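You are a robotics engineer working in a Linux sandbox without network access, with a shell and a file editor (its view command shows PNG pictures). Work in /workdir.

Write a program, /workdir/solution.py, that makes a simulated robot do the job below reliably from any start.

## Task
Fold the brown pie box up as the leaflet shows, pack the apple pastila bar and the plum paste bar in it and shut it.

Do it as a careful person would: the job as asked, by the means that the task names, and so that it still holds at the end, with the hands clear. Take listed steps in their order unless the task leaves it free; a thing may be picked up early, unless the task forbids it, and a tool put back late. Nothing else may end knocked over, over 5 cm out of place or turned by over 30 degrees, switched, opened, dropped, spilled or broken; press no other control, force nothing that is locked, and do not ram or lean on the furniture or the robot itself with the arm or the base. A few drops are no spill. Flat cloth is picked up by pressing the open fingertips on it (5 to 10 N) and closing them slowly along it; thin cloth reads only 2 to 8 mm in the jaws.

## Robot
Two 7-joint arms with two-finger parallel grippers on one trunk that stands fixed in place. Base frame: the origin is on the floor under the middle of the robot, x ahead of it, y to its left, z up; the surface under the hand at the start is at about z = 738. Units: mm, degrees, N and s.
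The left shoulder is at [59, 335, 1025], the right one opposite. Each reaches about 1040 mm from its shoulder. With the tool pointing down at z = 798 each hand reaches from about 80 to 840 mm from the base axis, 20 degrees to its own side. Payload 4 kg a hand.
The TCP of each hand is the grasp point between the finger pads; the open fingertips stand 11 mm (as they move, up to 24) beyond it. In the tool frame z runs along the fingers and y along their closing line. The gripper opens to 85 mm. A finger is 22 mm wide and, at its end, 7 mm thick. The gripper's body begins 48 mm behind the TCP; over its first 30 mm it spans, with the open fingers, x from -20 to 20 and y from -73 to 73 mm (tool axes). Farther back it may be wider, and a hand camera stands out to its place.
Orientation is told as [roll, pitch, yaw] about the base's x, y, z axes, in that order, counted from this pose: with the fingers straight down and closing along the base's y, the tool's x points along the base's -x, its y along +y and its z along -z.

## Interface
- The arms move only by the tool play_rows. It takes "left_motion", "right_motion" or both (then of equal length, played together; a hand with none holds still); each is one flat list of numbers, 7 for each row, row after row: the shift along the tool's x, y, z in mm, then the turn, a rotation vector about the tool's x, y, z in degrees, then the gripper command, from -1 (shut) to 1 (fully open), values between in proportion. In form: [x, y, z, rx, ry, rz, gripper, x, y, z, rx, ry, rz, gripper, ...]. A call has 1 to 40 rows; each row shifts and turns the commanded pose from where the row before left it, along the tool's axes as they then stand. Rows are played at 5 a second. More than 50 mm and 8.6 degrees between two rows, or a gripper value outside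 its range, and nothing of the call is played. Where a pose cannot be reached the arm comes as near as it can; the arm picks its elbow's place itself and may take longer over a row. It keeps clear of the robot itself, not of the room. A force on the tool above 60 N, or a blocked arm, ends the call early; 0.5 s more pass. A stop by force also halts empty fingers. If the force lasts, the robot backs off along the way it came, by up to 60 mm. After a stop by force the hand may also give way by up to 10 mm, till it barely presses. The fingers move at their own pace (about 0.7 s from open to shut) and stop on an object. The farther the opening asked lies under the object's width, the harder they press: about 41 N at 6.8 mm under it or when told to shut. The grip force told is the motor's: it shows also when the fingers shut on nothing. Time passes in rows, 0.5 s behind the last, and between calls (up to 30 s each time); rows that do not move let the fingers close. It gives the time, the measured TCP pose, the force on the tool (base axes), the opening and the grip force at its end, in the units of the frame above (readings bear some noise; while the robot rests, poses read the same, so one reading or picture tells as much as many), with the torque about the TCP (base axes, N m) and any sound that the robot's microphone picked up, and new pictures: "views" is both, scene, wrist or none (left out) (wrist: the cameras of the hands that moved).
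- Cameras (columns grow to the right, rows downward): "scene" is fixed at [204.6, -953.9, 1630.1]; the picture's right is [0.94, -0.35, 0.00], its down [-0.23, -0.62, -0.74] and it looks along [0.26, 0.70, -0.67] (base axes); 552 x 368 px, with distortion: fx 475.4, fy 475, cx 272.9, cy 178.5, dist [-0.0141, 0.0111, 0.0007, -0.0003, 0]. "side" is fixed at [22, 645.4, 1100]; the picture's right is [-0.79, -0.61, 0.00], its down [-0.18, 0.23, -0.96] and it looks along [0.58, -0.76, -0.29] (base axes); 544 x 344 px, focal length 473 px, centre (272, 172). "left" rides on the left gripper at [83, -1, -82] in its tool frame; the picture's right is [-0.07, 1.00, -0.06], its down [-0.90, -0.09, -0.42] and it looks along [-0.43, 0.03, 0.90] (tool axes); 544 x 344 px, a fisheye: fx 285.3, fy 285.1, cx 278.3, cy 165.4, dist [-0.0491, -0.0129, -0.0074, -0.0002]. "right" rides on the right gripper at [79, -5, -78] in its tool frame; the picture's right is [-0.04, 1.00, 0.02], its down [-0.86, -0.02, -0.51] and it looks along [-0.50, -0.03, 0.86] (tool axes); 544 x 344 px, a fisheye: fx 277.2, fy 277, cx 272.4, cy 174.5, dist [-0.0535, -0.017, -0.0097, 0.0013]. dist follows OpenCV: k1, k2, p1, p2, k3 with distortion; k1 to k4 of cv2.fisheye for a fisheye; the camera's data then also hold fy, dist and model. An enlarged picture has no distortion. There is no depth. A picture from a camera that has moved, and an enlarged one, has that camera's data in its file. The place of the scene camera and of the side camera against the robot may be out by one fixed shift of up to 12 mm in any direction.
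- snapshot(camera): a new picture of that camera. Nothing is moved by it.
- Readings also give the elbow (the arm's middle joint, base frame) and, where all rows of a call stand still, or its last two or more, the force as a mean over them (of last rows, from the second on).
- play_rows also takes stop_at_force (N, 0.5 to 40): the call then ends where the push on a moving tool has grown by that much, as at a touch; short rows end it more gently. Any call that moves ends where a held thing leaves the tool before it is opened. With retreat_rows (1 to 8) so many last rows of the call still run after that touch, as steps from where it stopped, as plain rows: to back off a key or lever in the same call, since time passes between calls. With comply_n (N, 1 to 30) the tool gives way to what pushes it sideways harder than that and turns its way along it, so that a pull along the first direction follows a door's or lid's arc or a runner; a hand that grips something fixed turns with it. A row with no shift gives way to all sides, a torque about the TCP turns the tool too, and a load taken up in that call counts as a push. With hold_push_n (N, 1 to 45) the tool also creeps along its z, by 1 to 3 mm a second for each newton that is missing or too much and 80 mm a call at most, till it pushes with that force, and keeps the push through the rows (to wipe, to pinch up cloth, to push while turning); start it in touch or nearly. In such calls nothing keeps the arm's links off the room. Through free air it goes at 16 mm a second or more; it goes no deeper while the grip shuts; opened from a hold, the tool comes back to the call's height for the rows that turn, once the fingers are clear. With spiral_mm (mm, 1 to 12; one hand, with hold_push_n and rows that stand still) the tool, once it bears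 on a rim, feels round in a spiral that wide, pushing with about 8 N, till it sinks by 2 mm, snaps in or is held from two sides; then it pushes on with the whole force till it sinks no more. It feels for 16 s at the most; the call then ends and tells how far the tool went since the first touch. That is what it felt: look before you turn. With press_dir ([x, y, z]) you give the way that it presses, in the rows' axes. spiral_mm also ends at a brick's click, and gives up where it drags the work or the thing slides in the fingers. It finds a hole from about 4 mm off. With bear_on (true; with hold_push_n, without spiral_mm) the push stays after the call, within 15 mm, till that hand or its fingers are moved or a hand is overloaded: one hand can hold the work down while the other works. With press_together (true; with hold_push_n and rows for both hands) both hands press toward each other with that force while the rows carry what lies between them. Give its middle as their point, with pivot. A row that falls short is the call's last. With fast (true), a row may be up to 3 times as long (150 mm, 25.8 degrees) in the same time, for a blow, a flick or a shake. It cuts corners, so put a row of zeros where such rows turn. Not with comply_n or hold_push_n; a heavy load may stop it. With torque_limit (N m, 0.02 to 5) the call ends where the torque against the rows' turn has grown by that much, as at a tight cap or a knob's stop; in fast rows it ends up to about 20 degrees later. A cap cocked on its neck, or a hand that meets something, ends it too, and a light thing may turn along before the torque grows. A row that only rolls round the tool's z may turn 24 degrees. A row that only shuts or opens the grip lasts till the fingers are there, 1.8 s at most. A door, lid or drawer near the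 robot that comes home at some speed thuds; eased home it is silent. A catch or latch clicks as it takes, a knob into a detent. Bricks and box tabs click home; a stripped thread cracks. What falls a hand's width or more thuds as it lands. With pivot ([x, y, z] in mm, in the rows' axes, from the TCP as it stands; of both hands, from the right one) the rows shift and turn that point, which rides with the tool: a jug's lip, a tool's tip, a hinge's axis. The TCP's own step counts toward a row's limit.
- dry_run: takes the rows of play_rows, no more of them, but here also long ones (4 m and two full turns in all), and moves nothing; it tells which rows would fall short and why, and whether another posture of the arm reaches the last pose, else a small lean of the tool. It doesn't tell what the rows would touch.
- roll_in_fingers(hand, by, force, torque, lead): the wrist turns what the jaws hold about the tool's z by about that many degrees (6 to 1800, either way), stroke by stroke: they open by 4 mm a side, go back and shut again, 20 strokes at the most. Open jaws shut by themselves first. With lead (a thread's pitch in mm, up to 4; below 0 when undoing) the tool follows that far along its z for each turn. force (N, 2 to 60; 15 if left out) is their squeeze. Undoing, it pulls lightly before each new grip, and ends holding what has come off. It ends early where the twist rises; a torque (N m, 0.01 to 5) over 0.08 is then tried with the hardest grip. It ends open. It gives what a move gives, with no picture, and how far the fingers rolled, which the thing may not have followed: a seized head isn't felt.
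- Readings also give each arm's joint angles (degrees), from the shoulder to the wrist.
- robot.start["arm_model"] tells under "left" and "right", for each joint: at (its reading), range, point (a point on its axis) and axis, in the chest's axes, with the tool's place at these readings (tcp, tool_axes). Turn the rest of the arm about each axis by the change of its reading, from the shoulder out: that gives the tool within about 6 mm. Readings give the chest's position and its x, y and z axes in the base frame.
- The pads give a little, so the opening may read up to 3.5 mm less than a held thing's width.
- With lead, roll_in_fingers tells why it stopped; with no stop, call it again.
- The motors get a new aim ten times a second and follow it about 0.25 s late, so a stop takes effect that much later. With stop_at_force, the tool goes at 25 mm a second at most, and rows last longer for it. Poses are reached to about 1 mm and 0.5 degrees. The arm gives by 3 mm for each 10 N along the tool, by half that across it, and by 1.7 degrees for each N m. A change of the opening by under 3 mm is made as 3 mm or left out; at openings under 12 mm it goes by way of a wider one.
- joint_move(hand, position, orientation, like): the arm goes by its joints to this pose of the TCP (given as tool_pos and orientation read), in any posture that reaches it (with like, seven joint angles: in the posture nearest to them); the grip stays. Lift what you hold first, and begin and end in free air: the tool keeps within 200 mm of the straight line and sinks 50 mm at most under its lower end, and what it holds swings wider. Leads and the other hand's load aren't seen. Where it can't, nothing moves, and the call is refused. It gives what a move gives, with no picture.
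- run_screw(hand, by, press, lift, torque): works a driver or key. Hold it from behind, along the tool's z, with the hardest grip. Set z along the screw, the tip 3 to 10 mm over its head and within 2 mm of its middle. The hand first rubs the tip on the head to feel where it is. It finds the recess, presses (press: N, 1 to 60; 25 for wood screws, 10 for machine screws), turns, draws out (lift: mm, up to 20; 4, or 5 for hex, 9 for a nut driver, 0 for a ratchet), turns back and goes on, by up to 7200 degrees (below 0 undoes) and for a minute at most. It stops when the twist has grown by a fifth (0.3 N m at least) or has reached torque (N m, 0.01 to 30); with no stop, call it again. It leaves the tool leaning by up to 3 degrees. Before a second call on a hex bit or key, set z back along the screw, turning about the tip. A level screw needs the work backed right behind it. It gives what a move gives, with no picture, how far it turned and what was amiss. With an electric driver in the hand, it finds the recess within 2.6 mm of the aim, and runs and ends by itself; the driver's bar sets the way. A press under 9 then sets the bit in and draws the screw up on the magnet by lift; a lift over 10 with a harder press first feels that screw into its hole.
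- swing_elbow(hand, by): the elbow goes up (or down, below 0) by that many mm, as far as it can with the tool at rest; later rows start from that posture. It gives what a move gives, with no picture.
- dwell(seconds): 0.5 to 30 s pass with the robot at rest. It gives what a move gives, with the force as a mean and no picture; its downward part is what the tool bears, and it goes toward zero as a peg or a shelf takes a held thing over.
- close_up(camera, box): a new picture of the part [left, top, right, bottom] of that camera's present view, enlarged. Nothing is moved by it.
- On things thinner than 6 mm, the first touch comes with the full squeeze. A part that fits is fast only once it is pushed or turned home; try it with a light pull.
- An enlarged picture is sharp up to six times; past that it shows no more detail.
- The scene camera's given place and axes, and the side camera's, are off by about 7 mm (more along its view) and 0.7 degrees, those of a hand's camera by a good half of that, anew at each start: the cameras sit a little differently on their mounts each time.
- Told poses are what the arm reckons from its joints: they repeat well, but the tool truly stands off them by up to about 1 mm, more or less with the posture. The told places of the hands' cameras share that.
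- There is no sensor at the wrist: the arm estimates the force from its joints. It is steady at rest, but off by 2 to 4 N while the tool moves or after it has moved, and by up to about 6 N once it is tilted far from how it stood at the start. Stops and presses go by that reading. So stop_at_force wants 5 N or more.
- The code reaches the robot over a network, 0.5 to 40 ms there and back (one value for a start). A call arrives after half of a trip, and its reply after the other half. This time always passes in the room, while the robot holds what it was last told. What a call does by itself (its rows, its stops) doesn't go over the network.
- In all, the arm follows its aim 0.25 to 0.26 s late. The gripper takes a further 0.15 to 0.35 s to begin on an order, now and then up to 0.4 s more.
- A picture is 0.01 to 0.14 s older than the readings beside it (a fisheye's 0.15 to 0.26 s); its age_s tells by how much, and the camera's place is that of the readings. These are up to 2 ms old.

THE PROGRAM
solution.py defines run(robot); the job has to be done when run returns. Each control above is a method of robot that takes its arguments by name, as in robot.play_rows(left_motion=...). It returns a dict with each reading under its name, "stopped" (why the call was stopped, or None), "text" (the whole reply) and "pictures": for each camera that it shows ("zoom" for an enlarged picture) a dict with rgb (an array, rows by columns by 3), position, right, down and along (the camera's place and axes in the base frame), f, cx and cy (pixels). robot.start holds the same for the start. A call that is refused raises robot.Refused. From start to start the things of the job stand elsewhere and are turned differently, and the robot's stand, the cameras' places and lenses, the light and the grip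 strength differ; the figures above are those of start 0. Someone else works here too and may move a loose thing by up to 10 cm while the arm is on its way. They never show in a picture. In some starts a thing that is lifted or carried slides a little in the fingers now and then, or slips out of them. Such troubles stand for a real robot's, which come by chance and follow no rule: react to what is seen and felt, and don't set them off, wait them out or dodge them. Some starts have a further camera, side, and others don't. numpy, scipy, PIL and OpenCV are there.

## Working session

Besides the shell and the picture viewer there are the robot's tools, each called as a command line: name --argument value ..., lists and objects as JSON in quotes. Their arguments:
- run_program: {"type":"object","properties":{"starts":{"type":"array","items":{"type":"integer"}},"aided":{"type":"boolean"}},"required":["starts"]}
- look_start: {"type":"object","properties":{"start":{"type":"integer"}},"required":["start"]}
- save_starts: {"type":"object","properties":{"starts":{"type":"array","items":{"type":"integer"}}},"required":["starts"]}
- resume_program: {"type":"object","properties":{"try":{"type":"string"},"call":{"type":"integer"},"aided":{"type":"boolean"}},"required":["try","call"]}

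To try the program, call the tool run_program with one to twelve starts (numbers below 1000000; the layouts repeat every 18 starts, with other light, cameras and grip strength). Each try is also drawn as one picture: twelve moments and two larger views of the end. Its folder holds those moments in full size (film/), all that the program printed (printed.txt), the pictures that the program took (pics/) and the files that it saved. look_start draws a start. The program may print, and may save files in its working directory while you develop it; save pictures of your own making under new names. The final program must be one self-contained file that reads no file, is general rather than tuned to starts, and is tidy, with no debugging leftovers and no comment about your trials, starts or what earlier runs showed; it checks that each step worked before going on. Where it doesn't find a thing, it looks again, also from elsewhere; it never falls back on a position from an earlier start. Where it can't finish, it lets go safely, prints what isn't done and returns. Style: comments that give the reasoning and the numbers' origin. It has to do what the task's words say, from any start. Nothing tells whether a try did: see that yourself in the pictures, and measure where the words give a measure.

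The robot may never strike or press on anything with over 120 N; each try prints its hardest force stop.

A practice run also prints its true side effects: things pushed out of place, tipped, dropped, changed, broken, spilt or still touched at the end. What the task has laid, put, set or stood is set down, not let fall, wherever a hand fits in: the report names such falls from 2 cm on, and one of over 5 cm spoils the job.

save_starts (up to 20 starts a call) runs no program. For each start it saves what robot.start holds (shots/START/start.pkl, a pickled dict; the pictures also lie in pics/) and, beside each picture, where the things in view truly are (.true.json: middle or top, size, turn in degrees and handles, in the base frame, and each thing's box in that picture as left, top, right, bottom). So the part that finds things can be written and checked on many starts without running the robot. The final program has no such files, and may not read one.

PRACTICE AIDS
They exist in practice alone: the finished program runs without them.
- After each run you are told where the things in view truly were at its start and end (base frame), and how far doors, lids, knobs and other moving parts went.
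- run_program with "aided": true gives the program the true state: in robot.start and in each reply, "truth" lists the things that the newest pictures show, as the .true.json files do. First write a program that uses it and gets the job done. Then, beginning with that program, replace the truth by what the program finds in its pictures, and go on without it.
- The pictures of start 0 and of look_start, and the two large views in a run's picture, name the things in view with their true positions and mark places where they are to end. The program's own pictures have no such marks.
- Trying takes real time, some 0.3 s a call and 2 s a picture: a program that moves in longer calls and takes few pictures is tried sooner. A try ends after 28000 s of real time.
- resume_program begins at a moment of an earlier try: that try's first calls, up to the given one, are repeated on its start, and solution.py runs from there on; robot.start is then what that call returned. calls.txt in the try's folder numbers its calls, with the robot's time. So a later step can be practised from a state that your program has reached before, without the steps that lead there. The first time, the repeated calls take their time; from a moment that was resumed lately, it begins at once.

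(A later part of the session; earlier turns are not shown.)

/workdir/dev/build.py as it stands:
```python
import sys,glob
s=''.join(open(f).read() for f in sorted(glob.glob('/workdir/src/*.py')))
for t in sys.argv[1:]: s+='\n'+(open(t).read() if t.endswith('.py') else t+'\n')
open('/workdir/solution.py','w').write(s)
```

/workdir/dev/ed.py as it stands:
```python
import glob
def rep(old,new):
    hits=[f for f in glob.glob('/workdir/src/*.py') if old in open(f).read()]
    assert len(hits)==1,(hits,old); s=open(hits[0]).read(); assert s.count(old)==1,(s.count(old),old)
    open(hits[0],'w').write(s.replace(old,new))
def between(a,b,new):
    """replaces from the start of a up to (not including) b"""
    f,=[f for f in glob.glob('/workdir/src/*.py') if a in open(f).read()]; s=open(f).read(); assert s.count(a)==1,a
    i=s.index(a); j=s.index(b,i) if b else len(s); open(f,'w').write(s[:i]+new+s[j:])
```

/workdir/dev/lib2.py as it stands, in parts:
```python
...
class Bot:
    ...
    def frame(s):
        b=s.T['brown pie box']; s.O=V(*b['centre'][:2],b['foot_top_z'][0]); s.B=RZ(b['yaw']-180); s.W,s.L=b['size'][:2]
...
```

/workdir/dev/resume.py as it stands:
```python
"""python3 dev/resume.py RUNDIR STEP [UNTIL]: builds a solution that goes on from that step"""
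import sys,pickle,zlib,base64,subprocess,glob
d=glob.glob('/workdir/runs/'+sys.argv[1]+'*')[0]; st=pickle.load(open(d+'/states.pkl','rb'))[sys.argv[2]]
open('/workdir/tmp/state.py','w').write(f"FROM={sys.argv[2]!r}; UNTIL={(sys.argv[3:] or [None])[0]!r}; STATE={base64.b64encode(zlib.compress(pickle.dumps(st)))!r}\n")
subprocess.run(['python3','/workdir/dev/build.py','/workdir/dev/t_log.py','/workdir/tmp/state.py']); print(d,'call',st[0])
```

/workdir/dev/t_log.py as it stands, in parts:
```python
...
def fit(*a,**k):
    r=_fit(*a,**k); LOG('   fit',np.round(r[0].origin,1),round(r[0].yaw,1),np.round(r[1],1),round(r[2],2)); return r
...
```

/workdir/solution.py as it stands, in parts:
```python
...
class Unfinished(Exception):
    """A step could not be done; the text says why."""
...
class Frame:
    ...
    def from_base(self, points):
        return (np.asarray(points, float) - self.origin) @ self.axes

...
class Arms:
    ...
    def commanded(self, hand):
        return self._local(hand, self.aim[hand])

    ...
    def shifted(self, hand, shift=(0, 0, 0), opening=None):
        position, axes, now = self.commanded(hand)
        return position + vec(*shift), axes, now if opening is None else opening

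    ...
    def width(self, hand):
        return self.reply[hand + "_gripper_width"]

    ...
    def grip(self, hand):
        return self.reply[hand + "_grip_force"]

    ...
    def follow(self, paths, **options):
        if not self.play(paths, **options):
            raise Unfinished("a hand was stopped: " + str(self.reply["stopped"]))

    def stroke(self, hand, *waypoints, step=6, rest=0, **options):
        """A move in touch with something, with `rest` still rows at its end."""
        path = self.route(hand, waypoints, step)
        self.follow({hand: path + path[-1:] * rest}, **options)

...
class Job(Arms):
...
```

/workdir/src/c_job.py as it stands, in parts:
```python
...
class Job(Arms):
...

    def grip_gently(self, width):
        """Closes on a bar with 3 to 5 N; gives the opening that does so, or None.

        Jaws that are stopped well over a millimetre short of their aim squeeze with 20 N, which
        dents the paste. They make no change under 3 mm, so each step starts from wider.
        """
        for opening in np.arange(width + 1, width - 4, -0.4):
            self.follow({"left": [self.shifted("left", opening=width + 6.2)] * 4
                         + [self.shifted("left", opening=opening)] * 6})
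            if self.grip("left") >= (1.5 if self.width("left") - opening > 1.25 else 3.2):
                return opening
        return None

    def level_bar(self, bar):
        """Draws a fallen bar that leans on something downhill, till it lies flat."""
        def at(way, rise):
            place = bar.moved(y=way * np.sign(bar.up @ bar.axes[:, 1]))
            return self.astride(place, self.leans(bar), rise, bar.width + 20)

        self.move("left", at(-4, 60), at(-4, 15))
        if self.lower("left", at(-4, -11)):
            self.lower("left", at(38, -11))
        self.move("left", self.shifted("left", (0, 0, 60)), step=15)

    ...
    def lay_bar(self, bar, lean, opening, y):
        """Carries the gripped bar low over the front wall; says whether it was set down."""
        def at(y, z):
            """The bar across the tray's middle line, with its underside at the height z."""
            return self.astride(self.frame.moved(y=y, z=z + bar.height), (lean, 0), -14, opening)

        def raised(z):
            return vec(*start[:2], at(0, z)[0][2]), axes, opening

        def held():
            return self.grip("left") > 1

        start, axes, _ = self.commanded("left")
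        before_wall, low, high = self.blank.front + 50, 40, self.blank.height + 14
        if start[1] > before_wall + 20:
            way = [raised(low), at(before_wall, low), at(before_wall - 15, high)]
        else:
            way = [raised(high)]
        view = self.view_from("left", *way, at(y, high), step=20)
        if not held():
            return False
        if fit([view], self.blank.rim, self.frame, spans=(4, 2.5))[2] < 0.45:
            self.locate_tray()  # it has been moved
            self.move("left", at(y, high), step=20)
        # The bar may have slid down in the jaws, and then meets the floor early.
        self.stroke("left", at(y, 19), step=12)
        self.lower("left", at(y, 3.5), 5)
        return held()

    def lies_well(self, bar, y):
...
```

```bash
cd /workdir && cat > dev/t_grip.py <<'EOF'
def grip_gently(self,width):
    for opening in (44,43.6,43.4,43.2,43.0,42.8):
        self.follow({"left": [self.shifted("left", opening=width + 6.2)] * 4 + [self.shifted("left", opening=opening)] * 6})
        o=[(self.width('left'),self.grip('left'))]
        for _ in range(4): self.follow({"left":[self.shifted("left")]*2}); o.append(self.grip('left'))
        home=self.commanded('left'); self.stroke('left',self.shifted('left',(0,0,12)),step=12,rest=8)
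        t=self.robot.T['plum paste bar']
        print(opening,o,'up',self.width('left'),self.grip('left'),np.round(self.frame.from_base(t['centre']),1)[2],t.get('tilt'))
        self.stroke('left',home,step=4,rest=2)
    raise Unfinished('end')
Job.grip_gently=grip_gently
EOF
python3 dev/resume.py 068_start36 pack_plum_bar pack_plum_bar && cat dev/t_grip.py >> solution.py
```

```text
/workdir/runs/068_start36 call 212
```

resume_program --try "068_start36" --call 212 --aided true

```text
start 36: the program ran to its end; ended at 730 s after 49 calls; force stops 0; side effects: plum bar is still touched; picture: runs/070_start36/film.png
truly, at the start (base frame, mm): brown pie box middle [591.0, -141.0, 740.0], turned 132.0 degrees; apple pastila bar middle [536.0, 229.0, 757.0], turned 19.0 degrees; brown pie box inside top [590.0, -142.0, 741.0], turned 132.0 degrees; plum paste bar middle [516.0, 316.0, 757.0], turned 11.0 degrees; brown pie box back wall middle [514.0, -210.0, 740.0], turned to -0.0 degrees (shut 90.0, open 0.0); brown pie box right back ear middle [449.0, -138.0, 740.0], turned to 0.0 degrees (shut 90.0, open 0.0); brown pie box right side middle [525.0, -68.0, 740.0], turned to -0.0 degrees (shut 90.0, open 0.0); sweets board middle [539.0, 281.0, 744.0], turned -76.0 degrees; brown pie box left back ear middle [581.0, -282.0, 740.0], turned to 0.0 degrees (shut 90.0, open 0.0); brown pie box lid middle [442.0, -277.0, 740.0], turned to 0.0 degrees (shut 90.0, open 0.0); brown pie box left side middle [657.0, -213.0, 740.0], turned to -0.0 degrees (shut 90.0, open 0.0); brown pie box right lid wing middle [381.0, -215.0, 740.0], turned to 0.0 degrees (shut 90.0, open 0.0); brown pie box front wall middle [667.0, -71.0, 740.0], turned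 to -0.0 degrees (shut 90.0, open 0.0); brown pie box right front ear middle [600.0, 0.0, 740.0], turned to -0.0 degrees (shut 90.0, open 0.0); brown pie box left lid wing middle [498.0, -343.0, 740.0], turned to 0.0 degrees (shut 90.0, open 0.0); brown pie box wall top middle [689.0, -51.0, 740.0], turned to -0.0 degrees (shut 90.0, open 0.0)
truly, at the end (base frame, mm): brown pie box middle [536.0, -125.0, 740.0], turned 166.0 degrees; apple pastila bar middle [545.0, -90.0, 752.0], turned -14.0 degrees; brown pie box inside top [535.0, -126.0, 741.0], turned 166.0 degrees; plum paste bar middle [516.0, 316.0, 758.0], turned 11.0 degrees; sweets board middle [539.0, 281.0, 744.0], turned -76.0 degrees; brown pie box lid flap middle [485.0, -330.0, 900.0], turned to 53.6 degrees (shut 90.0, open 0.0); brown pie box lid middle [496.0, -286.0, 826.0], turned to 6.5 degrees (shut 90.0, open 0.0); brown pie box left lid wing middle [563.0, -290.0, 842.0], turned to 93.0 degrees (shut 90.0, open 0.0); brown pie box right lid wing middle [435.0, -259.0, 842.0], turned to 93.8 degrees (shut 90.0, open 0.0); orange t-shirt middle [613.0, -600.0, 770.0], its own corners (two of the hem, then the upper outer ends) [[621.0, -679.0, 740.0], [609.0, -608.0, 739.0], [709.0, -547.0, 739.0], [538.0, -659.0, 739.0]], the middle of its top edge [632.0, -516.0, 743.0], 21% lying open; brown pie box back wall middle [512.0, -219.0, 757.0], turned to 40.5 degrees (shut 90.0, open 0.0); brown pie box left back ear middle [559.0, -208.0, 766.0], turned to 87.0 degrees (shut 90.0, open 0.0); brown pie box right back ear middle [476.0, -188.0, 766.0], turned to 87.2 degrees (shut 90.0, open 0.0); brown pie box right front ear middle [510.0, -42.0, 766.0], turned to 89.6 degrees (shut 90.0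, open 0.0); brown pie box left side middle [605.0, -142.0, 766.0], turned to 89.7 degrees (shut 90.0, open 0.0); brown pie box front wall middle [554.0, -49.0, 766.0], turned to 89.5 degrees (shut 90.0, open 0.0)
truly, parts that move: brown pie box back wall turns from 90 (shut) to 0 (open) degrees: -0 at the start, -1.7 to 90.5 on the way, 40.5 at the end; brown pie box right back ear turns from 90 (shut) to 0 (open) degrees: 0 at the start, -78.8 to 150.2 on the way, 87.2 at the end; brown pie box right side turns from 90 (shut) to 0 (open) degrees: -0 at the start, -0 to 161.1 on the way, 89.7 at the end; brown pie box left back ear turns from 90 (shut) to 0 (open) degrees: 0 at the start, -76.5 to 150 on the way, 87 at the end; brown pie box lid turns from 90 (shut) to 0 (open) degrees: 0 at the start, -2 to 19.4 on the way, 6.5 at the end; brown pie box left side turns from 90 (shut) to 0 (open) degrees: -0 at the start, -0 to 160.5 on the way, 89.7 at the end; brown pie box right lid wing turns from 90 (shut) to 0 (open) degrees: 0 at the start, -0.3 to 172 on the way, 93.8 at the end; brown pie box front wall turns from 90 (shut) to 0 (open) degrees: -0 at the start, -2.2 to 90.5 on the way, 89.5 at the end
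44 [(44.3, 0.3), 0.1, 0.1, 0.6, 0.2] up 44.3 0.1 19.7 0
43.6 [(44.1, 0.9), 0.9, 1.2, 1.3, 0.8] up 44.1 0.9 31.7 0
43.4 [(44.1, 0.3), 0.8, 0.1, 0.7, 0.1] up 44.1 0.3 19.7 0
43.2 [(43.7, 1.6), 1.1, 1.6, 1.5, 1.9] up 43.7 2.0 31.7 0
43.0 [(43.7, 2.2), 2.5, 1.8, 1.6, 2.4] up 43.7 2.1 31.7 0
42.8 [(43.7, 2.3), 2.6, 2.5, 2.3, 2.6] up 43.7 2.2 31.7 0
FAILED pack_plum_bar call 261: end
```

```bash
cd /workdir && PYTHONPATH=dev python3 - <<'EOF'
from ed import *
between('''    def grip_gently(self, width):''','''    def level_bar(self, bar):''','''    def grip_gently(self, width):
        """Closes on a bar with about 2 N, twice what holds it; gives that opening, or None.

        Jaws that are stopped over a millimetre short of their aim squeeze with 20 N, which
        dents the paste. They make no change under 3 mm, so each step starts from wider.
        """
        for opening in np.arange(width + 1, width - 4, -0.25):
            self.follow({"left": [self.shifted("left", opening=width + 6.2)] * 4
                         + [self.shifted("left", opening=opening)] * 6})
            if self.grip("left") >= 1.8:
                return opening
        return None

    def holds_bar(self):
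        """The grip's reading scatters by 0.3 N, so a low one is taken several times."""
        forces = [self.grip("left")]
        while np.mean(forces) < 1.4 and len(forces) < 5:
            self.stroke("left", self.commanded("left"))
            forces.append(self.grip("left"))
        return np.mean(forces) > 0.7

''')
rep('''        def held():
            return self.grip("left") > 1

''','')
rep('''        if not held():
            return False
        if fit(''','''        if not self.holds_bar():
            return False
        if fit(''')
rep('''        return held()
''','''        return self.holds_bar()
''')
EOF
python3 dev/build.py dev/t_log.py
```

```text
(no output)
```

run_program --starts '[39,42,44,46,47,48,49,50,51,53]' --aided true

```text
start 39: the program ran to its end; ended at 725 s after 234 calls; force stops 0; side effects: none; picture: runs/071_start39/film.png
truly, at the start (base frame, mm): brown pie box middle [613.0, -145.0, 749.0], turned 173.0 degrees; apple pastila bar middle [686.0, 161.0, 768.0], turned 30.0 degrees; brown pie box inside top [612.0, -146.0, 751.0], turned 173.0 degrees; plum paste bar middle [645.0, 226.0, 768.0], turned 55.0 degrees; brown pie box right back ear middle [498.0, -232.0, 749.0], turned to 0.0 degrees (shut 90.0, open 0.0); brown pie box right lid wing middle [496.0, -332.0, 749.0], turned to 0.0 degrees (shut 90.0, open 0.0); brown pie box back wall middle [600.0, -245.0, 749.0], turned to -0.0 degrees (shut 90.0, open 0.0); brown pie box right side middle [510.0, -132.0, 749.0], turned to -0.0 degrees (shut 90.0, open 0.0); brown pie box lid middle [589.0, -340.0, 749.0], turned to 0.0 degrees (shut 90.0, open 0.0); brown pie box lid flap middle [578.0, -430.0, 749.0], turned to 0.0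 degrees (shut 90.0, open 0.0); brown pie box left lid wing middle [681.0, -354.0, 749.0], turned to 0.0 degrees (shut 90.0, open 0.0); brown pie box left back ear middle [703.0, -257.0, 749.0], turned to 0.0 degrees (shut 90.0, open 0.0); brown pie box right front ear middle [522.0, -32.0, 749.0], turned to -0.0 degrees (shut 90.0, open 0.0); brown pie box left side middle [716.0, -157.0, 749.0], turned to -0.0 degrees (shut 90.0, open 0.0); brown pie box front wall middle [625.0, -45.0, 749.0], turned to -0.0 degrees (shut 90.0, open 0.0); brown pie box wall top middle [628.0, -15.0, 749.0], turned to -0.0 degrees (shut 90.0, open 0.0)
truly, at the end (base frame, mm): brown pie box middle [547.0, -122.0, 749.0], turned 168.0 degrees; apple pastila bar middle [554.0, -88.0, 761.0], turned -13.0 degrees; brown pie box inside top [547.0, -124.0, 751.0], turned 168.0 degrees; plum paste bar middle [542.0, -146.0, 761.0], turned -12.0 degrees; orange t-shirt middle [616.0, -623.0, 779.0], its own corners (two of the hem, then the upper outer ends) [[618.0, -702.0, 749.0], [612.0, -630.0, 749.0], [717.0, -578.0, 749.0], [537.0, -675.0, 749.0]], the middle of its top edge [642.0, -541.0, 753.0], 21% lying open; brown pie box back wall middle [531.0, -196.0, 776.0], turned to 87.6 degrees (shut 90.0, open 0.0); brown pie box right back ear middle [485.0, -182.0, 775.0], turned to 89.5 degrees (shut 90.0, open 0.0); brown pie box left back ear middle [579.0, -202.0, 775.0], turned to 89.5 degrees (shut 90.0, open 0.0); sweets board middle [679.0, 206.0, 754.0], turned 131.0 degrees; brown pie box lid middle [546.0, -129.0, 801.0], turned to 93.0 degrees (shut 90.0, open 0.0); brown pie box right lid wing middle [476.0, -111.0, 781.0], turned to 94.4 degrees (shut 90.0, open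 0.0)
truly, parts that move: brown pie box right back ear turns from 90 (shut) to 0 (open) degrees: 0 at the start, -78.9 to 150.7 on the way, 89.5 at the end; brown pie box right lid wing turns from 90 (shut) to 0 (open) degrees: 0 at the start, -0.5 to 172 on the way, 94.4 at the end; brown pie box back wall turns from 90 (shut) to 0 (open) degrees: -0 at the start, -1.5 to 90.5 on the way, 87.6 at the end; brown pie box right side turns from 90 (shut) to 0 (open) degrees: -0 at the start, -0 to 161.5 on the way, 89.7 at the end; brown pie box lid turns from 90 (shut) to 0 (open) degrees: 0 at the start, -1.8 to 93 on the way, 93 at the end; brown pie box lid flap turns from 90 (shut) to 0 (open) degrees: 0 at the start, 0 to 105.7 on the way, 86.7 at the end; brown pie box left lid wing turns from 90 (shut) to 0 (open) degrees: 0 at the start, 0 to 172 on the way, 94.3 at the end; brown pie box left back ear turns from 90 (shut) to 0 (open) degrees: 0 at the start, -78.2 to 149.3 on the way, 89.5 at the end
gap 0.5; WLH[156 150 53]; @[547 -214 -12]; ns87 fs87 nfe-39 ffe-38 nbe-39 fbe-38; nfe88 ffe88 nbe88 fbe87; fw32 wt6 iw34; fw90 wt58 iw122; fs90 wt94 iw86; @[545 -131 -13]; bw35 nw55 fwg56 flap54; bw2 nw94 fwg94; bw41 lid7; bw88 lid93 flap87; DONE

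start 42: the program ran to its end; ended at 770 s after 252 calls; force stops 0; side effects: none; picture: runs/071_start42/film.png
truly, at the start (base frame, mm): brown pie box middle [443.0, -267.0, 739.0], turned 167.0 degrees; apple pastila bar middle [410.0, 18.0, 756.0], turned -79.0 degrees; brown pie box inside top [443.0, -269.0, 740.0], turned 167.0 degrees; plum paste bar middle [493.0, 55.0, 756.0], turned -77.0 degrees; brown pie box left lid wing middle [486.0, -502.0, 739.0], turned to 0.0 degrees (shut 90.0, open 0.0); sweets board middle [450.0, 27.0, 743.0], turned 3.0 degrees; brown pie box left back ear middle [521.0, -396.0, 739.0], turned to 0.0 degrees (shut 90.0, open 0.0); pie box leaflet middle [701.0, -343.0, 870.0], turned -105.0 degrees; brown pie box lid middle [396.0, -478.0, 739.0], turned to 0.0 degrees (shut 90.0, open 0.0); brown pie box back wall middle [419.0, -375.0, 739.0], turned to -0.0 degrees (shut 90.0, open 0.0); brown pie box lid flap middle [374.0, -576.0, 739.0], turned to 0.0 degrees (shut 90.0, open 0.0); brown pie box inner wall middle [481.0, -99.0, 739.0], turned to -0.0 degrees (shut 90.0, open 0.0); brown pie box wall top middle [474.0, -129.0, 739.0], turned to -0.0 degrees (shut 90.0, open 0.0); brown pie box left side middle [545.0, -289.0, 739.0], turned to -0.0 degrees (shut 90.0, open 0.0); brown pie box right lid wing middle [305.0, -461.0, 739.0], turned to 0.0 degrees (shut 90.0, open 0.0); brown pie box front wall middle [468.0, -159.0, 739.0], turned to -0.0 degrees (shut 90.0, open 0.0)
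truly, at the end (base frame, mm): brown pie box middle [503.0, -224.0, 739.0], turned 157.0 degrees; apple pastila bar middle [520.0, -185.0, 751.0], turned -23.0 degrees; brown pie box inside top [502.0, -225.0, 740.0], turned 157.0 degrees; plum paste bar middle [496.0, -241.0, 751.0], turned -23.0 degrees; brown pie box back wall middle [469.0, -301.0, 766.0], turned to 87.7 degrees (shut 90.0, open 0.0); brown pie box left back ear middle [515.0, -316.0, 766.0], turned to 89.5 degrees (shut 90.0, open 0.0); brown pie box right back ear middle [427.0, -279.0, 766.0], turned to 89.5 degrees (shut 90.0, open 0.0); brown pie box lid middle [500.0, -230.0, 791.0], turned to 93.2 degrees (shut 90.0, open 0.0); pie box leaflet middle [701.0, -343.0, 870.0], turned -105.0 degrees; brown pie box left lid wing middle [566.0, -255.0, 771.0], turned to 94.2 degrees (shut 90.0, open 0.0); brown pie box left side middle [573.0, -254.0, 766.0], turned to 89.7 degrees (shut 90.0, open 0.0); brown pie box right lid wing middle [436.0, -199.0, 771.0], turned to 94.2 degrees (shut 90.0, open 0.0); brown pie box right side middle [432.0, -193.0, 766.0], turned to 89.8 degrees (shut 90.0, open 0.0); orange t-shirt middle [441.0, -793.0, 769.0], its own corners (two of the hem, then the upper outer ends) [[438.0, -872.0, 739.0], [436.0, -799.0, 739.0], [543.0, -753.0, 738.0], [359.0, -840.0, 738.0]], the middle of its top edge [471.0, -712.0, 742.0], 21% lying open; brown pie box wall top middle [535.0, -150.0, 793.0], turned to 92.4 degrees (shut 90.0, open 0.0); brown pie box lid flap middle [532.0, -157.0, 768.0], turned to 86.6 degrees (shut 90.0, open 0.0)
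truly, parts that move: brown pie box left lid wing turns from 90 (shut) to 0 (open) degrees: 0 at the start, 0 to 172 on the way, 94.2 at the end; brown pie box left back ear turns from 90 (shut) to 0 (open) degrees: 0 at the start, -78 to 149.8 on the way, 89.5 at the end; brown pie box lid turns from 90 (shut) to 0 (open) degrees: 0 at the start, -1.8 to 93.2 on the way, 93.2 at the end; brown pie box back wall turns from 90 (shut) to 0 (open) degrees: -0 at the start, -2.1 to 90.5 on the way, 87.7 at the end; brown pie box lid flap turns from 90 (shut) to 0 (open) degrees: 0 at the start, -0.1 to 102.6 on the way, 86.6 at the end; brown pie box inner wall turns from 90 (shut) to 0 (open) degrees: -0 at the start, -0 to 110 on the way, 86.8 at the end; brown pie box wall top turns from 90 (shut) to 0 (open) degrees: -0 at the start, -0.2 to 97.1 on the way, 92.4 at the end; brown pie box left side turns from 90 (shut) to 0 (open) degrees: -0 at the start, -0 to 161.1 on the way, 89.7 at the end
gap -0.4; WLH[154 168 55]; @[448 -279 -22]; ns86 fs86 nfe-39 ffe-38 nbe-38 fbe-38; nfe87 ffe87 nbe87 fbe87; fw31 wt33 iw3; ns90 fw90 wt70 iw110; fs90 wt95 iw86; @[498 -227 -24]; bw83 nw56 fwg56 flap54; bw1 nw94 fwg94; bw40 lid7; bw88 lid93 flap87; DONE

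start 44: the program ran to its end; ended at 695 s after 227 calls; force stops 0; side effects: none; picture: runs/071_start44/film.png
truly, at the start (base frame, mm): brown pie box middle [518.0, -302.0, 733.0], turned 167.0 degrees; apple pastila bar middle [575.0, 62.0, 751.0], turned 170.0 degrees; brown pie box inside top [517.0, -304.0, 734.0], turned 167.0 degrees; plum paste bar middle [577.0, -4.0, 751.0], turned -4.0 degrees; brown pie box left back ear middle [599.0, -423.0, 733.0], turned to 0.0 degrees (shut 90.0, open 0.0); brown pie box back wall middle [495.0, -399.0, 733.0], turned to -0.0 degrees (shut 90.0, open 0.0); brown pie box left lid wing middle [566.0, -515.0, 733.0], turned to 0.0 degrees (shut 90.0, open 0.0); brown pie box lid middle [474.0, -491.0, 733.0], turned to 0.0 degrees (shut 90.0, open 0.0); brown pie box left side middle [621.0, -326.0, 733.0], turned to -0.0 degrees (shut 90.0, open 0.0); brown pie box right back ear middle [392.0, -375.0, 733.0], turned to 0.0 degrees (shut 90.0, open 0.0); brown pie box right lid wing middle [381.0, -472.0, 733.0], turned to 0.0 degrees (shut 90.0, open 0.0); brown pie box lid flap middle [454.0, -578.0, 733.0], turned to 0.0 degrees (shut 90.0, open 0.0); brown pie box right side middle [414.0, -278.0, 733.0], turned to -0.0 degrees (shut 90.0, open 0.0); pie box leaflet middle [803.0, -320.0, 864.0], turned -80.0 degrees; brown pie box left front ear middle [643.0, -229.0, 733.0], turned to -0.0 degrees (shut 90.0, open 0.0); brown pie box front wall middle [540.0, -206.0, 733.0], turned to -0.0 degrees (shut 90.0, open 0.0)
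truly, at the end (base frame, mm): brown pie box middle [517.0, -200.0, 733.0], turned 166.0 degrees; apple pastila bar middle [526.0, -169.0, 745.0], turned 164.0 degrees; brown pie box inside top [517.0, -202.0, 734.0], turned 166.0 degrees; plum paste bar middle [510.0, -227.0, 745.0], turned -15.0 degrees; brown pie box back wall middle [499.0, -272.0, 759.0], turned to 87.6 degrees (shut 90.0, open 0.0); brown pie box right back ear middle [451.0, -255.0, 759.0], turned to 89.5 degrees (shut 90.0, open 0.0); brown pie box left back ear middle [549.0, -280.0, 759.0], turned to 89.5 degrees (shut 90.0, open 0.0); brown pie box lid middle [515.0, -207.0, 785.0], turned to 92.3 degrees (shut 90.0, open 0.0); orange t-shirt middle [528.0, -750.0, 763.0], its own corners (two of the hem, then the upper outer ends) [[526.0, -829.0, 733.0], [524.0, -757.0, 733.0], [631.0, -710.0, 732.0], [447.0, -798.0, 732.0]], the middle of its top edge [558.0, -669.0, 736.0], 21% lying open; brown pie box right lid wing middle [444.0, -186.0, 765.0], turned to 94.2 degrees (shut 90.0, open 0.0); brown pie box left lid wing middle [588.0, -222.0, 765.0], turned to 94.2 degrees (shut 90.0, open 0.0); brown pie box right side middle [440.0, -181.0, 759.0], turned to 89.9 degrees (shut 90.0, open 0.0); brown pie box left side middle [594.0, -220.0, 759.0], turned to 89.8 degrees (shut 90.0, open 0.0); brown pie box wall top middle [534.0, -132.0, 785.0], turned to 92.1 degrees (shut 90.0, open 0.0); brown pie box lid flap middle [532.0, -140.0, 764.0], turned to 87.3 degrees (shut 90.0, open 0.0); brown pie box inner wall middle [533.0, -136.0, 759.0], turned to 87.1 degrees (shut 90.0, open 0.0)
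truly, parts that move: brown pie box left back ear turns from 90 (shut) to 0 (open) degrees: 0 at the start, -78.4 to 150.4 on the way, 89.5 at the end; brown pie box back wall turns from 90 (shut) to 0 (open) degrees: -0 at the start, -1.5 to 90.5 on the way, 87.6 at the end; brown pie box left lid wing turns from 90 (shut) to 0 (open) degrees: 0 at the start, 0 to 172 on the way, 94.2 at the end; brown pie box lid turns from 90 (shut) to 0 (open) degrees: 0 at the start, -1.9 to 92.3 on the way, 92.3 at the end; brown pie box left side turns from 90 (shut) to 0 (open) degrees: -0 at the start, -0 to 161 on the way, 89.8 at the end; brown pie box right back ear turns from 90 (shut) to 0 (open) degrees: 0 at the start, -78.9 to 150.1 on the way, 89.5 at the end; brown pie box right lid wing turns from 90 (shut) to 0 (open) degrees: 0 at the start, -0.6 to 172 on the way, 94.2 at the end; brown pie box lid flap turns from 90 (shut) to 0 (open) degrees: 0 at the start, -1.4 to 104.5 on the way, 87.3 at the end
gap 1.1; WLH[160 146 53]; @[512 -271 -11]; ns88 fs86 nfe-40 ffe-38 nbe-40 fbe-38; nfe87 ffe87 nbe87 fbe87; fw30 wt24 iw12; fs90 fw90 wt69 iw109; wt95 iw86; @[516 -206 -14]; bw33 nw56 fwg56 flap54; bw3 nw94 fwg94; bw41 lid7; bw88 lid92 flap87; DONE

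start 46: the program ran to its end; ended at 767 s after 245 calls; force stops 0; side effects: none; picture: runs/071_start46/film.png
truly, at the start (base frame, mm): brown pie box middle [566.0, -242.0, 739.0], turned -169.0 degrees; apple pastila bar middle [437.0, 100.0, 756.0], turned 84.0 degrees; brown pie box inside top [566.0, -244.0, 740.0], turned -169.0 degrees; plum paste bar middle [523.0, 112.0, 756.0], turned 97.0 degrees; brown pie box right side middle [457.0, -264.0, 739.0], turned to -0.0 degrees (shut 90.0, open 0.0); brown pie box right back ear middle [477.0, -365.0, 739.0], turned to 0.0 degrees (shut 90.0, open 0.0); brown pie box right front ear middle [437.0, -161.0, 739.0], turned to -0.0 degrees (shut 90.0, open 0.0); brown pie box back wall middle [586.0, -346.0, 739.0], turned to -0.0 degrees (shut 90.0, open 0.0); brown pie box front wall middle [545.0, -139.0, 739.0], turned to -0.0 degrees (shut 90.0, open 0.0); sweets board middle [486.0, 105.0, 743.0], turned 173.0 degrees; brown pie box wall top middle [539.0, -107.0, 739.0], turned to -0.0 degrees (shut 90.0, open 0.0); brown pie box inner wall middle [533.0, -76.0, 739.0], turned to 0.0 degrees (shut 90.0, open 0.0); brown pie box left side middle [675.0, -221.0, 739.0], turned to -0.0 degrees (shut 90.0, open 0.0); brown pie box right lid wing middle [508.0, -467.0, 739.0], turned to 0.0 degrees (shut 90.0, open 0.0); brown pie box lid middle [605.0, -445.0, 739.0], turned to 0.0 degrees (shut 90.0, open 0.0); brown pie box left back ear middle [694.0, -322.0, 739.0], turned to 0.0 degrees (shut 90.0, open 0.0)
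truly, at the end (base frame, mm): brown pie box middle [564.0, -138.0, 739.0], turned 170.0 degrees; apple pastila bar middle [574.0, -100.0, 751.0], turned 169.0 degrees; brown pie box inside top [564.0, -140.0, 740.0], turned 170.0 degrees; plum paste bar middle [561.0, -159.0, 751.0], turned 170.0 degrees; brown pie box right back ear middle [499.0, -201.0, 768.0], turned to 89.5 degrees (shut 90.0, open 0.0); brown pie box back wall middle [551.0, -215.0, 768.0], turned to 87.8 degrees (shut 90.0, open 0.0); sweets board middle [487.0, 105.0, 743.0], turned 173.0 degrees; brown pie box left back ear middle [603.0, -220.0, 768.0], turned to 89.5 degrees (shut 90.0, open 0.0); orange t-shirt middle [665.0, -699.0, 769.0], its own corners (two of the hem, then the upper outer ends) [[676.0, -778.0, 739.0], [661.0, -706.0, 739.0], [759.0, -642.0, 739.0], [592.0, -760.0, 739.0]], the middle of its top edge [680.0, -614.0, 742.0], 21% lying open; brown pie box lid middle [563.0, -145.0, 795.0], turned to 93.1 degrees (shut 90.0, open 0.0); brown pie box right lid wing middle [489.0, -128.0, 773.0], turned to 94.5 degrees (shut 90.0, open 0.0); brown pie box right side middle [483.0, -123.0, 768.0], turned to 90.0 degrees (shut 90.0, open 0.0)
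truly, parts that move: brown pie box right side turns from 90 (shut) to 0 (open) degrees: -0 at the start, -0 to 161.8 on the way, 90 at the end; brown pie box right back ear turns from 90 (shut) to 0 (open) degrees: 0 at the start, -78.9 to 150.2 on the way, 89.5 at the end; brown pie box right front ear turns from 90 (shut) to 0 (open) degrees: -0 at the start, -78.9 to 149.5 on the way, 89.6 at the end; brown pie box back wall turns from 90 (shut) to 0 (open) degrees: -0 at the start, -2 to 90.4 on the way, 87.8 at the end; brown pie box front wall turns from 90 (shut) to 0 (open) degrees: -0 at the start, -0 to 90.4 on the way, 89.5 at the end; brown pie box wall top turns from 90 (shut) to 0 (open) degrees: -0 at the start, -0.2 to 95.1 on the way, 92.1 at the end; brown pie box inner wall turns from 90 (shut) to 0 (open) degrees: 0 at the start, 0 to 109.6 on the way, 87.2 at the end; brown pie box left side turns from 90 (shut) to 0 (open) degrees: -0 at the start, -0 to 161.2 on the way, 90 at the end
gap -1.2; WLH[164 154 58]; @[556 -214 -11]; ns88 fs87 nfe-40 ffe-38 nbe-40 fbe-38; nfe87 ffe88 nbe87 fbe88; fw30 wt32 iw4; fs90 fw90 wt70 iw110; wt95 iw86; @[564 -146 -10]; bw85 nw56 fwg56 flap54; bw0 nw95 fwg94; bw41 lid7; bw88 lid93 flap87; DONE

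start 47: the program ran to its end; ended at 713 s after 230 calls; force stops 0; side effects: none; picture: runs/071_start47/film.png
truly, at the start (base frame, mm): brown pie box middle [439.0, -225.0, 738.0], turned 171.0 degrees; apple pastila bar middle [596.0, 134.0, 755.0], turned -102.0 degrees; brown pie box inside top [439.0, -226.0, 739.0], turned 171.0 degrees; plum paste bar middle [671.0, 180.0, 755.0], turned 88.0 degrees; sweets board middle [633.0, 161.0, 742.0], turned -178.0 degrees; brown pie box left side middle [544.0, -242.0, 738.0], turned to -0.0 degrees (shut 90.0, open 0.0); brown pie box back wall middle [423.0, -323.0, 738.0], turned to -0.0 degrees (shut 90.0, open 0.0); brown pie box left back ear middle [528.0, -337.0, 738.0], turned to 0.0 degrees (shut 90.0, open 0.0); brown pie box front wall middle [455.0, -126.0, 738.0], turned to -0.0 degrees (shut 90.0, open 0.0); brown pie box left front ear middle [559.0, -145.0, 738.0], turned to -0.0 degrees (shut 90.0, open 0.0); brown pie box wall top middle [460.0, -95.0, 738.0], turned to -0.0 degrees (shut 90.0, open 0.0); brown pie box right side middle [334.0, -208.0, 738.0], turned to -0.0 degrees (shut 90.0, open 0.0); brown pie box right back ear middle [319.0, -303.0, 738.0], turned to 0.0 degrees (shut 90.0, open 0.0); brown pie box inner wall middle [465.0, -64.0, 738.0], turned to -0.0 degrees (shut 90.0, open 0.0); brown pie box lid middle [408.0, -416.0, 738.0], turned to -0.0 degrees (shut 90.0, open 0.0); brown pie box left lid wing middle [501.0, -434.0, 738.0], turned to 0.0 degrees (shut 90.0, open 0.0)
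truly, at the end (base frame, mm): brown pie box middle [544.0, -122.0, 738.0], turned 167.0 degrees; apple pastila bar middle [552.0, -92.0, 750.0], turned -14.0 degrees; brown pie box inside top [543.0, -123.0, 739.0], turned 167.0 degrees; plum paste bar middle [538.0, -150.0, 750.0], turned 166.0 degrees; orange t-shirt middle [543.0, -716.0, 768.0], its own corners (two of the hem, then the upper outer ends) [[542.0, -795.0, 738.0], [538.0, -723.0, 738.0], [644.0, -674.0, 737.0], [462.0, -765.0, 737.0]], the middle of its top edge [571.0, -634.0, 741.0], 21% lying open; brown pie box back wall middle [527.0, -192.0, 766.0], turned to 87.8 degrees (shut 90.0, open 0.0); brown pie box right back ear middle [481.0, -176.0, 766.0], turned to 89.5 degrees (shut 90.0, open 0.0); brown pie box left back ear middle [575.0, -199.0, 766.0], turned to 89.5 degrees (shut 90.0, open 0.0); sweets board middle [633.0, 161.0, 742.0], turned -178.0 degrees; brown pie box lid middle [542.0, -129.0, 793.0], turned to 93.2 degrees (shut 90.0, open 0.0)
truly, parts that move: brown pie box left side turns from 90 (shut) to 0 (open) degrees: -0 at the start, -0 to 161.3 on the way, 89.6 at the end; brown pie box back wall turns from 90 (shut) to 0 (open) degrees: -0 at the start, -1.6 to 90.4 on the way, 87.8 at the end; brown pie box left back ear turns from 90 (shut) to 0 (open) degrees: 0 at the start, -78.4 to 150.1 on the way, 89.5 at the end; brown pie box front wall turns from 90 (shut) to 0 (open) degrees: -0 at the start, -0 to 90.4 on the way, 89.5 at the end; brown pie box left front ear turns from 90 (shut) to 0 (open) degrees: -0 at the start, -78.5 to 150.2 on the way, 89.6 at the end; brown pie box wall top turns from 90 (shut) to 0 (open) degrees: -0 at the start, -0.2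 to 93.5 on the way, 91.2 at the end; brown pie box right side turns from 90 (shut) to 0 (open) degrees: -0 at the start, -0 to 161.7 on the way, 89.6 at the end; brown pie box right back ear turns from 90 (shut) to 0 (open) degrees: 0 at the start, -78.9 to 150.3 on the way, 89.5 at the end
gap -0.7; WLH[156 142 57]; @[514 -214 -11]; ns88 fs87 nfe-40 ffe-38 nbe-40 fbe-38; nfe87 ffe87 nbe87 fbe87; fw30 wt19 iw16; fw90 wt70 iw110; wt93 iw87; @[542 -128 -13]; bw35 nw56 fwg56 flap54; bw2 nw95 fwg95; bw42 lid6; bw88 lid93 flap87; DONE

start 48: the program ran to its end; ended at 726 s after 237 calls; force stops 0; side effects: none; picture: runs/071_start48/film.png
truly, at the start (base frame, mm): brown pie box middle [581.0, -277.0, 746.0], turned -179.0 degrees; apple pastila bar middle [510.0, 108.0, 764.0], turned -141.0 degrees; brown pie box inside top [581.0, -279.0, 748.0], turned -179.0 degrees; plum paste bar middle [471.0, 164.0, 764.0], turned 43.0 degrees; sweets board middle [510.0, 133.0, 751.0], turned 135.0 degrees; brown pie box right side middle [477.0, -280.0, 746.0], turned to -0.0 degrees (shut 90.0, open 0.0); brown pie box right front ear middle [474.0, -169.0, 746.0], turned to -0.0 degrees (shut 90.0, open 0.0); brown pie box right back ear middle [480.0, -389.0, 746.0], turned to 0.0 degrees (shut 90.0, open 0.0); brown pie box front wall middle [578.0, -167.0, 746.0], turned to -0.0 degrees (shut 90.0, open 0.0); brown pie box back wall middle [584.0, -387.0, 746.0], turned to -0.0 degrees (shut 90.0, open 0.0); brown pie box wall top middle [578.0, -138.0, 746.0], turned to 0.0 degrees (shut 90.0, open 0.0); brown pie box inner wall middle [577.0, -109.0, 746.0], turned to 0.0 degrees (shut 90.0, open 0.0); brown pie box left side middle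 [686.0, -274.0, 746.0], turned to -0.0 degrees (shut 90.0, open 0.0); brown pie box right lid wing middle [493.0, -497.0, 746.0], turned to 0.0 degrees (shut 90.0, open 0.0); brown pie box left front ear middle [683.0, -163.0, 746.0], turned to -0.0 degrees (shut 90.0, open 0.0); brown pie box left back ear middle [688.0, -384.0, 746.0], turned to 0.0 degrees (shut 90.0, open 0.0)
truly, at the end (base frame, mm): brown pie box middle [545.0, -122.0, 746.0], turned 166.0 degrees; apple pastila bar middle [557.0, -82.0, 758.0], turned 166.0 degrees; brown pie box inside top [544.0, -124.0, 748.0], turned 166.0 degrees; plum paste bar middle [541.0, -142.0, 758.0], turned -14.0 degrees; sweets board middle [510.0, 133.0, 751.0], turned 135.0 degrees; brown pie box back wall middle [524.0, -205.0, 772.0], turned to 87.6 degrees (shut 90.0, open 0.0); brown pie box right back ear middle [477.0, -189.0, 772.0], turned to 89.5 degrees (shut 90.0, open 0.0); brown pie box left back ear middle [574.0, -213.0, 772.0], turned to 89.5 degrees (shut 90.0, open 0.0); orange t-shirt middle [635.0, -712.0, 777.0], its own corners (two of the hem, then the upper outer ends) [[646.0, -791.0, 746.0], [632.0, -719.0, 746.0], [730.0, -655.0, 746.0], [563.0, -773.0, 746.0]], the middle of its top edge [651.0, -627.0, 750.0], 21% lying open; brown pie box lid middle [543.0, -129.0, 797.0], turned to 93.3 degrees (shut 90.0, open 0.0)
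truly, parts that move: brown pie box right side turns from 90 (shut) to 0 (open) degrees: -0 at the start, -0 to 161.3 on the way, 89.7 at the end; brown pie box right front ear turns from 90 (shut) to 0 (open) degrees: -0 at the start, -78.9 to 150.3 on the way, 89.6 at the end; brown pie box right back ear turns from 90 (shut) to 0 (open) degrees: 0 at the start, -78.9 to 150.5 on the way, 89.5 at the end; brown pie box front wall turns from 90 (shut) to 0 (open) degrees: -0 at the start, -0 to 90.5 on the way, 89.5 at the end; brown pie box back wall turns from 90 (shut) to 0 (open) degrees: -0 at the start, -2.1 to 90.5 on the way, 87.6 at the end; brown pie box wall top turns from 90 (shut) to 0 (open) degrees: 0 at the start, -0.2 to 97 on the way, 92.2 at the end; brown pie box inner wall turns from 90 (shut) to 0 (open) degrees: 0 at the start, 0 to 110.3 on the way, 87 at the end; brown pie box left side turns from 90 (shut) to 0 (open) degrees: -0 at the start, -0 to 160.2 on the way, 89.7 at the end
gap 0.1; WLH[158 170 52]; @[546 -212 -10]; ns87 fs85 nfe-39 ffe-35 nbe-39 fbe-35; nfe87 ffe87 nbe87 fbe87; fw30 wt31 iw6; fs88 fw90 wt70 iw110; wt95 iw86; @[546 -128 -14]; bw84 nw56 fwg56 flap54; bw1 nw95 fwg94; bw41 lid7; bw88 lid93 flap86; DONE

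start 49: the program ran to its end; ended at 708 s after 230 calls; force stops 0; side effects: none; picture: runs/071_start49/film.png
truly, at the start (base frame, mm): brown pie box middle [580.0, -178.0, 732.0], turned 175.0 degrees; apple pastila bar middle [453.0, 117.0, 750.0], turned -24.0 degrees; brown pie box inside top [580.0, -180.0, 733.0], turned 175.0 degrees; plum paste bar middle [504.0, 201.0, 750.0], turned -17.0 degrees; brown pie box right side middle [476.0, -168.0, 732.0], turned to -0.0 degrees (shut 90.0, open 0.0); brown pie box right back ear middle [466.0, -274.0, 732.0], turned to 0.0 degrees (shut 90.0, open 0.0); brown pie box back wall middle [570.0, -285.0, 732.0], turned to -0.0 degrees (shut 90.0, open 0.0); brown pie box right front ear middle [486.0, -59.0, 732.0], turned to -0.0 degrees (shut 90.0, open 0.0); brown pie box front wall middle [590.0, -71.0, 732.0], turned to -0.0 degrees (shut 90.0, open 0.0); brown pie box right lid wing middle [467.0, -381.0, 732.0], turned to 0.0 degrees (shut 90.0, open 0.0); brown pie box left side middle [685.0, -187.0, 732.0], turned to -0.0 degrees (shut 90.0, open 0.0); brown pie box lid middle [561.0, -386.0, 732.0], turned to 0.0 degrees (shut 90.0, open 0.0); brown pie box wall top middle [593.0, -43.0, 732.0], turned to -0.0 degrees (shut 90.0, open 0.0); brown pie box left back ear middle [674.0, -294.0, 732.0], turned to 0.0 degrees (shut 90.0, open 0.0); sweets board middle [475.0, 161.0, 736.0], turned -116.0 degrees; brown pie box inner wall middle [595.0, -15.0, 732.0], turned to -0.0 degrees (shut 90.0, open 0.0)
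truly, at the end (base frame, mm): brown pie box middle [542.0, -125.0, 732.0], turned 166.0 degrees; apple pastila bar middle [554.0, -85.0, 744.0], turned -15.0 degrees; brown pie box inside top [542.0, -127.0, 733.0], turned 166.0 degrees; plum paste bar middle [537.0, -143.0, 744.0], turned -14.0 degrees; orange t-shirt middle [572.0, -682.0, 762.0], its own corners (two of the hem, then the upper outer ends) [[574.0, -761.0, 732.0], [568.0, -689.0, 732.0], [672.0, -636.0, 731.0], [493.0, -734.0, 731.0]], the middle of its top edge [597.0, -599.0, 735.0], 21% lying open; sweets board middle [475.0, 161.0, 736.0], turned -116.0 degrees; brown pie box back wall middle [522.0, -206.0, 757.0], turned to 87.5 degrees (shut 90.0, open 0.0); brown pie box right back ear middle [472.0, -189.0, 756.0], turned to 89.5 degrees (shut 90.0, open 0.0); brown pie box left back ear middle [573.0, -215.0, 757.0], turned to 89.4 degrees (shut 90.0, open 0.0); brown pie box lid middle [540.0, -132.0, 780.0], turned to 93.6 degrees (shut 90.0, open 0.0)
truly, parts that move: brown pie box right side turns from 90 (shut) to 0 (open) degrees: -0 at the start, -0 to 161.4 on the way, 90.1 at the end; brown pie box right back ear turns from 90 (shut) to 0 (open) degrees: 0 at the start, -78.9 to 150.2 on the way, 89.5 at the end; brown pie box back wall turns from 90 (shut) to 0 (open) degrees: -0 at the start, -1.8 to 90.5 on the way, 87.5 at the end; brown pie box right front ear turns from 90 (shut) to 0 (open) degrees: -0 at the start, -78.9 to 150.4 on the way, 89.6 at the end; brown pie box front wall turns from 90 (shut) to 0 (open) degrees: -0 at the start, -1.3 to 90.6 on the way, 89.4 at the end; brown pie box right lid wing turns from 90 (shut) to 0 (open) degrees: 0 at the start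, 0 to 172 on the way, 93.6 at the end; brown pie box left side turns from 90 (shut) to 0 (open) degrees: -0 at the start, -0 to 159.1 on the way, 89.8 at the end; brown pie box lid turns from 90 (shut) to 0 (open) degrees: 0 at the start, -2.3 to 93.6 on the way, 93.6 at the end
gap -0.8; WLH[159 164 50]; @[550 -176 -7]; ns87 fs84 nfe-39 ffe-33 nbe-39 fbe-33; nfe87 ffe88 nbe87 fbe87; fw31 wt6 iw41; ns90 fs90 fw91 wt56 iw123; wt95 iw86; @[542 -133 -13]; bw34 nw56 fwg56 flap54; bw1 nw94 fwg88; wt91 bw40 lid6; bw88 lid94 flap86; DONE

start 50: the program ran to its end; ended at 720 s after 235 calls; force stops 0; side effects: none; picture: runs/071_start50/film.png
truly, at the start (base frame, mm): brown pie box middle [465.0, -145.0, 733.0], turned -177.0 degrees; apple pastila bar middle [591.0, 164.0, 751.0], turned 171.0 degrees; brown pie box inside top [465.0, -147.0, 734.0], turned -177.0 degrees; plum paste bar middle [569.0, 105.0, 751.0], turned 171.0 degrees; sweets board middle [575.0, 145.0, 737.0], turned 81.0 degrees; brown pie box back wall middle [471.0, -247.0, 733.0], turned to -0.0 degrees (shut 90.0, open 0.0); brown pie box left back ear middle [577.0, -238.0, 733.0], turned to 0.0 degrees (shut 90.0, open 0.0); brown pie box lid middle [476.0, -343.0, 733.0], turned to 0.0 degrees (shut 90.0, open 0.0); brown pie box right back ear middle [364.0, -250.0, 733.0], turned to 0.0 degrees (shut 90.0, open 0.0); brown pie box inner wall middle [456.0, 19.0, 733.0], turned to 0.0 degrees (shut 90.0, open 0.0); brown pie box left lid wing middle [572.0, -341.0, 733.0], turned to 0.0 degrees (shut 90.0, open 0.0); brown pie box left side middle [572.0, -139.0, 733.0], turned to -0.0 degrees (shut 90.0, open 0.0); brown pie box right lid wing middle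 [381.0, -351.0, 733.0], turned to 0.0 degrees (shut 90.0, open 0.0); brown pie box right side middle [358.0, -151.0, 733.0], turned to -0.0 degrees (shut 90.0, open 0.0); brown pie box wall top middle [458.0, -12.0, 733.0], turned to -0.0 degrees (shut 90.0, open 0.0); brown pie box lid flap middle [481.0, -434.0, 733.0], turned to 0.0 degrees (shut 90.0, open 0.0)
truly, at the end (base frame, mm): brown pie box middle [541.0, -119.0, 733.0], turned 166.0 degrees; apple pastila bar middle [550.0, -88.0, 745.0], turned 166.0 degrees; brown pie box inside top [541.0, -121.0, 734.0], turned 166.0 degrees; plum paste bar middle [535.0, -146.0, 745.0], turned 167.0 degrees; orange t-shirt middle [527.0, -639.0, 763.0], its own corners (two of the hem, then the upper outer ends) [[527.0, -718.0, 733.0], [522.0, -646.0, 732.0], [627.0, -595.0, 732.0], [447.0, -690.0, 732.0]], the middle of its top edge [553.0, -557.0, 736.0], 21% lying open; sweets board middle [575.0, 145.0, 737.0], turned 81.0 degrees; brown pie box back wall middle [524.0, -192.0, 761.0], turned to 87.8 degrees (shut 90.0, open 0.0); brown pie box right back ear middle [477.0, -176.0, 761.0], turned to 89.5 degrees (shut 90.0, open 0.0); brown pie box left back ear middle [572.0, -199.0, 761.0], turned to 89.5 degrees (shut 90.0, open 0.0); brown pie box lid middle [539.0, -126.0, 788.0], turned to 92.6 degrees (shut 90.0, open 0.0)
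truly, parts that move: brown pie box back wall turns from 90 (shut) to 0 (open) degrees: -0 at the start, -1.8 to 90.5 on the way, 87.8 at the end; brown pie box left back ear turns from 90 (shut) to 0 (open) degrees: 0 at the start, -78.9 to 149.2 on the way, 89.5 at the end; brown pie box lid turns from 90 (shut) to 0 (open) degrees: 0 at the start, -1.2 to 92.6 on the way, 92.6 at the end; brown pie box right back ear turns from 90 (shut) to 0 (open) degrees: 0 at the start, -78.9 to 150.7 on the way, 89.5 at the end; brown pie box inner wall turns from 90 (shut) to 0 (open) degrees: 0 at the start, 0 to 110 on the way, 87.4 at the end; brown pie box left lid wing turns from 90 (shut) to 0 (open) degrees: 0 at the start, 0 to 172 on the way, 94.5 at the end; brown pie box left side turns from 90 (shut) to 0 (open) degrees: -0 at the start, -0 to 161.4 on the way, 89.8 at the end; brown pie box right lid wing turns from 90 (shut) to 0 (open) degrees: 0 at the start, -0.1 to 172 on the way, 94.6 at the end
gap 0.2; WLH[157 146 57]; @[516 -201 -9]; ns88 fs87 nfe-40 ffe-39 nbe-40 fbe-39; nfe87 ffe87 nbe88 fbe87; fw31 wt34 iw3; fw90 wt70 iw110; wt95 iw86; @[539 -127 -13]; bw34 nw56 fwg56 flap54; bw2 nw95 fwg95; bw41 lid6; bw88 lid93 flap87; DONE

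start 51: the program ran to its end; ended at 705 s after 230 calls; force stops 0; side effects: none; picture: runs/071_start51/film.png
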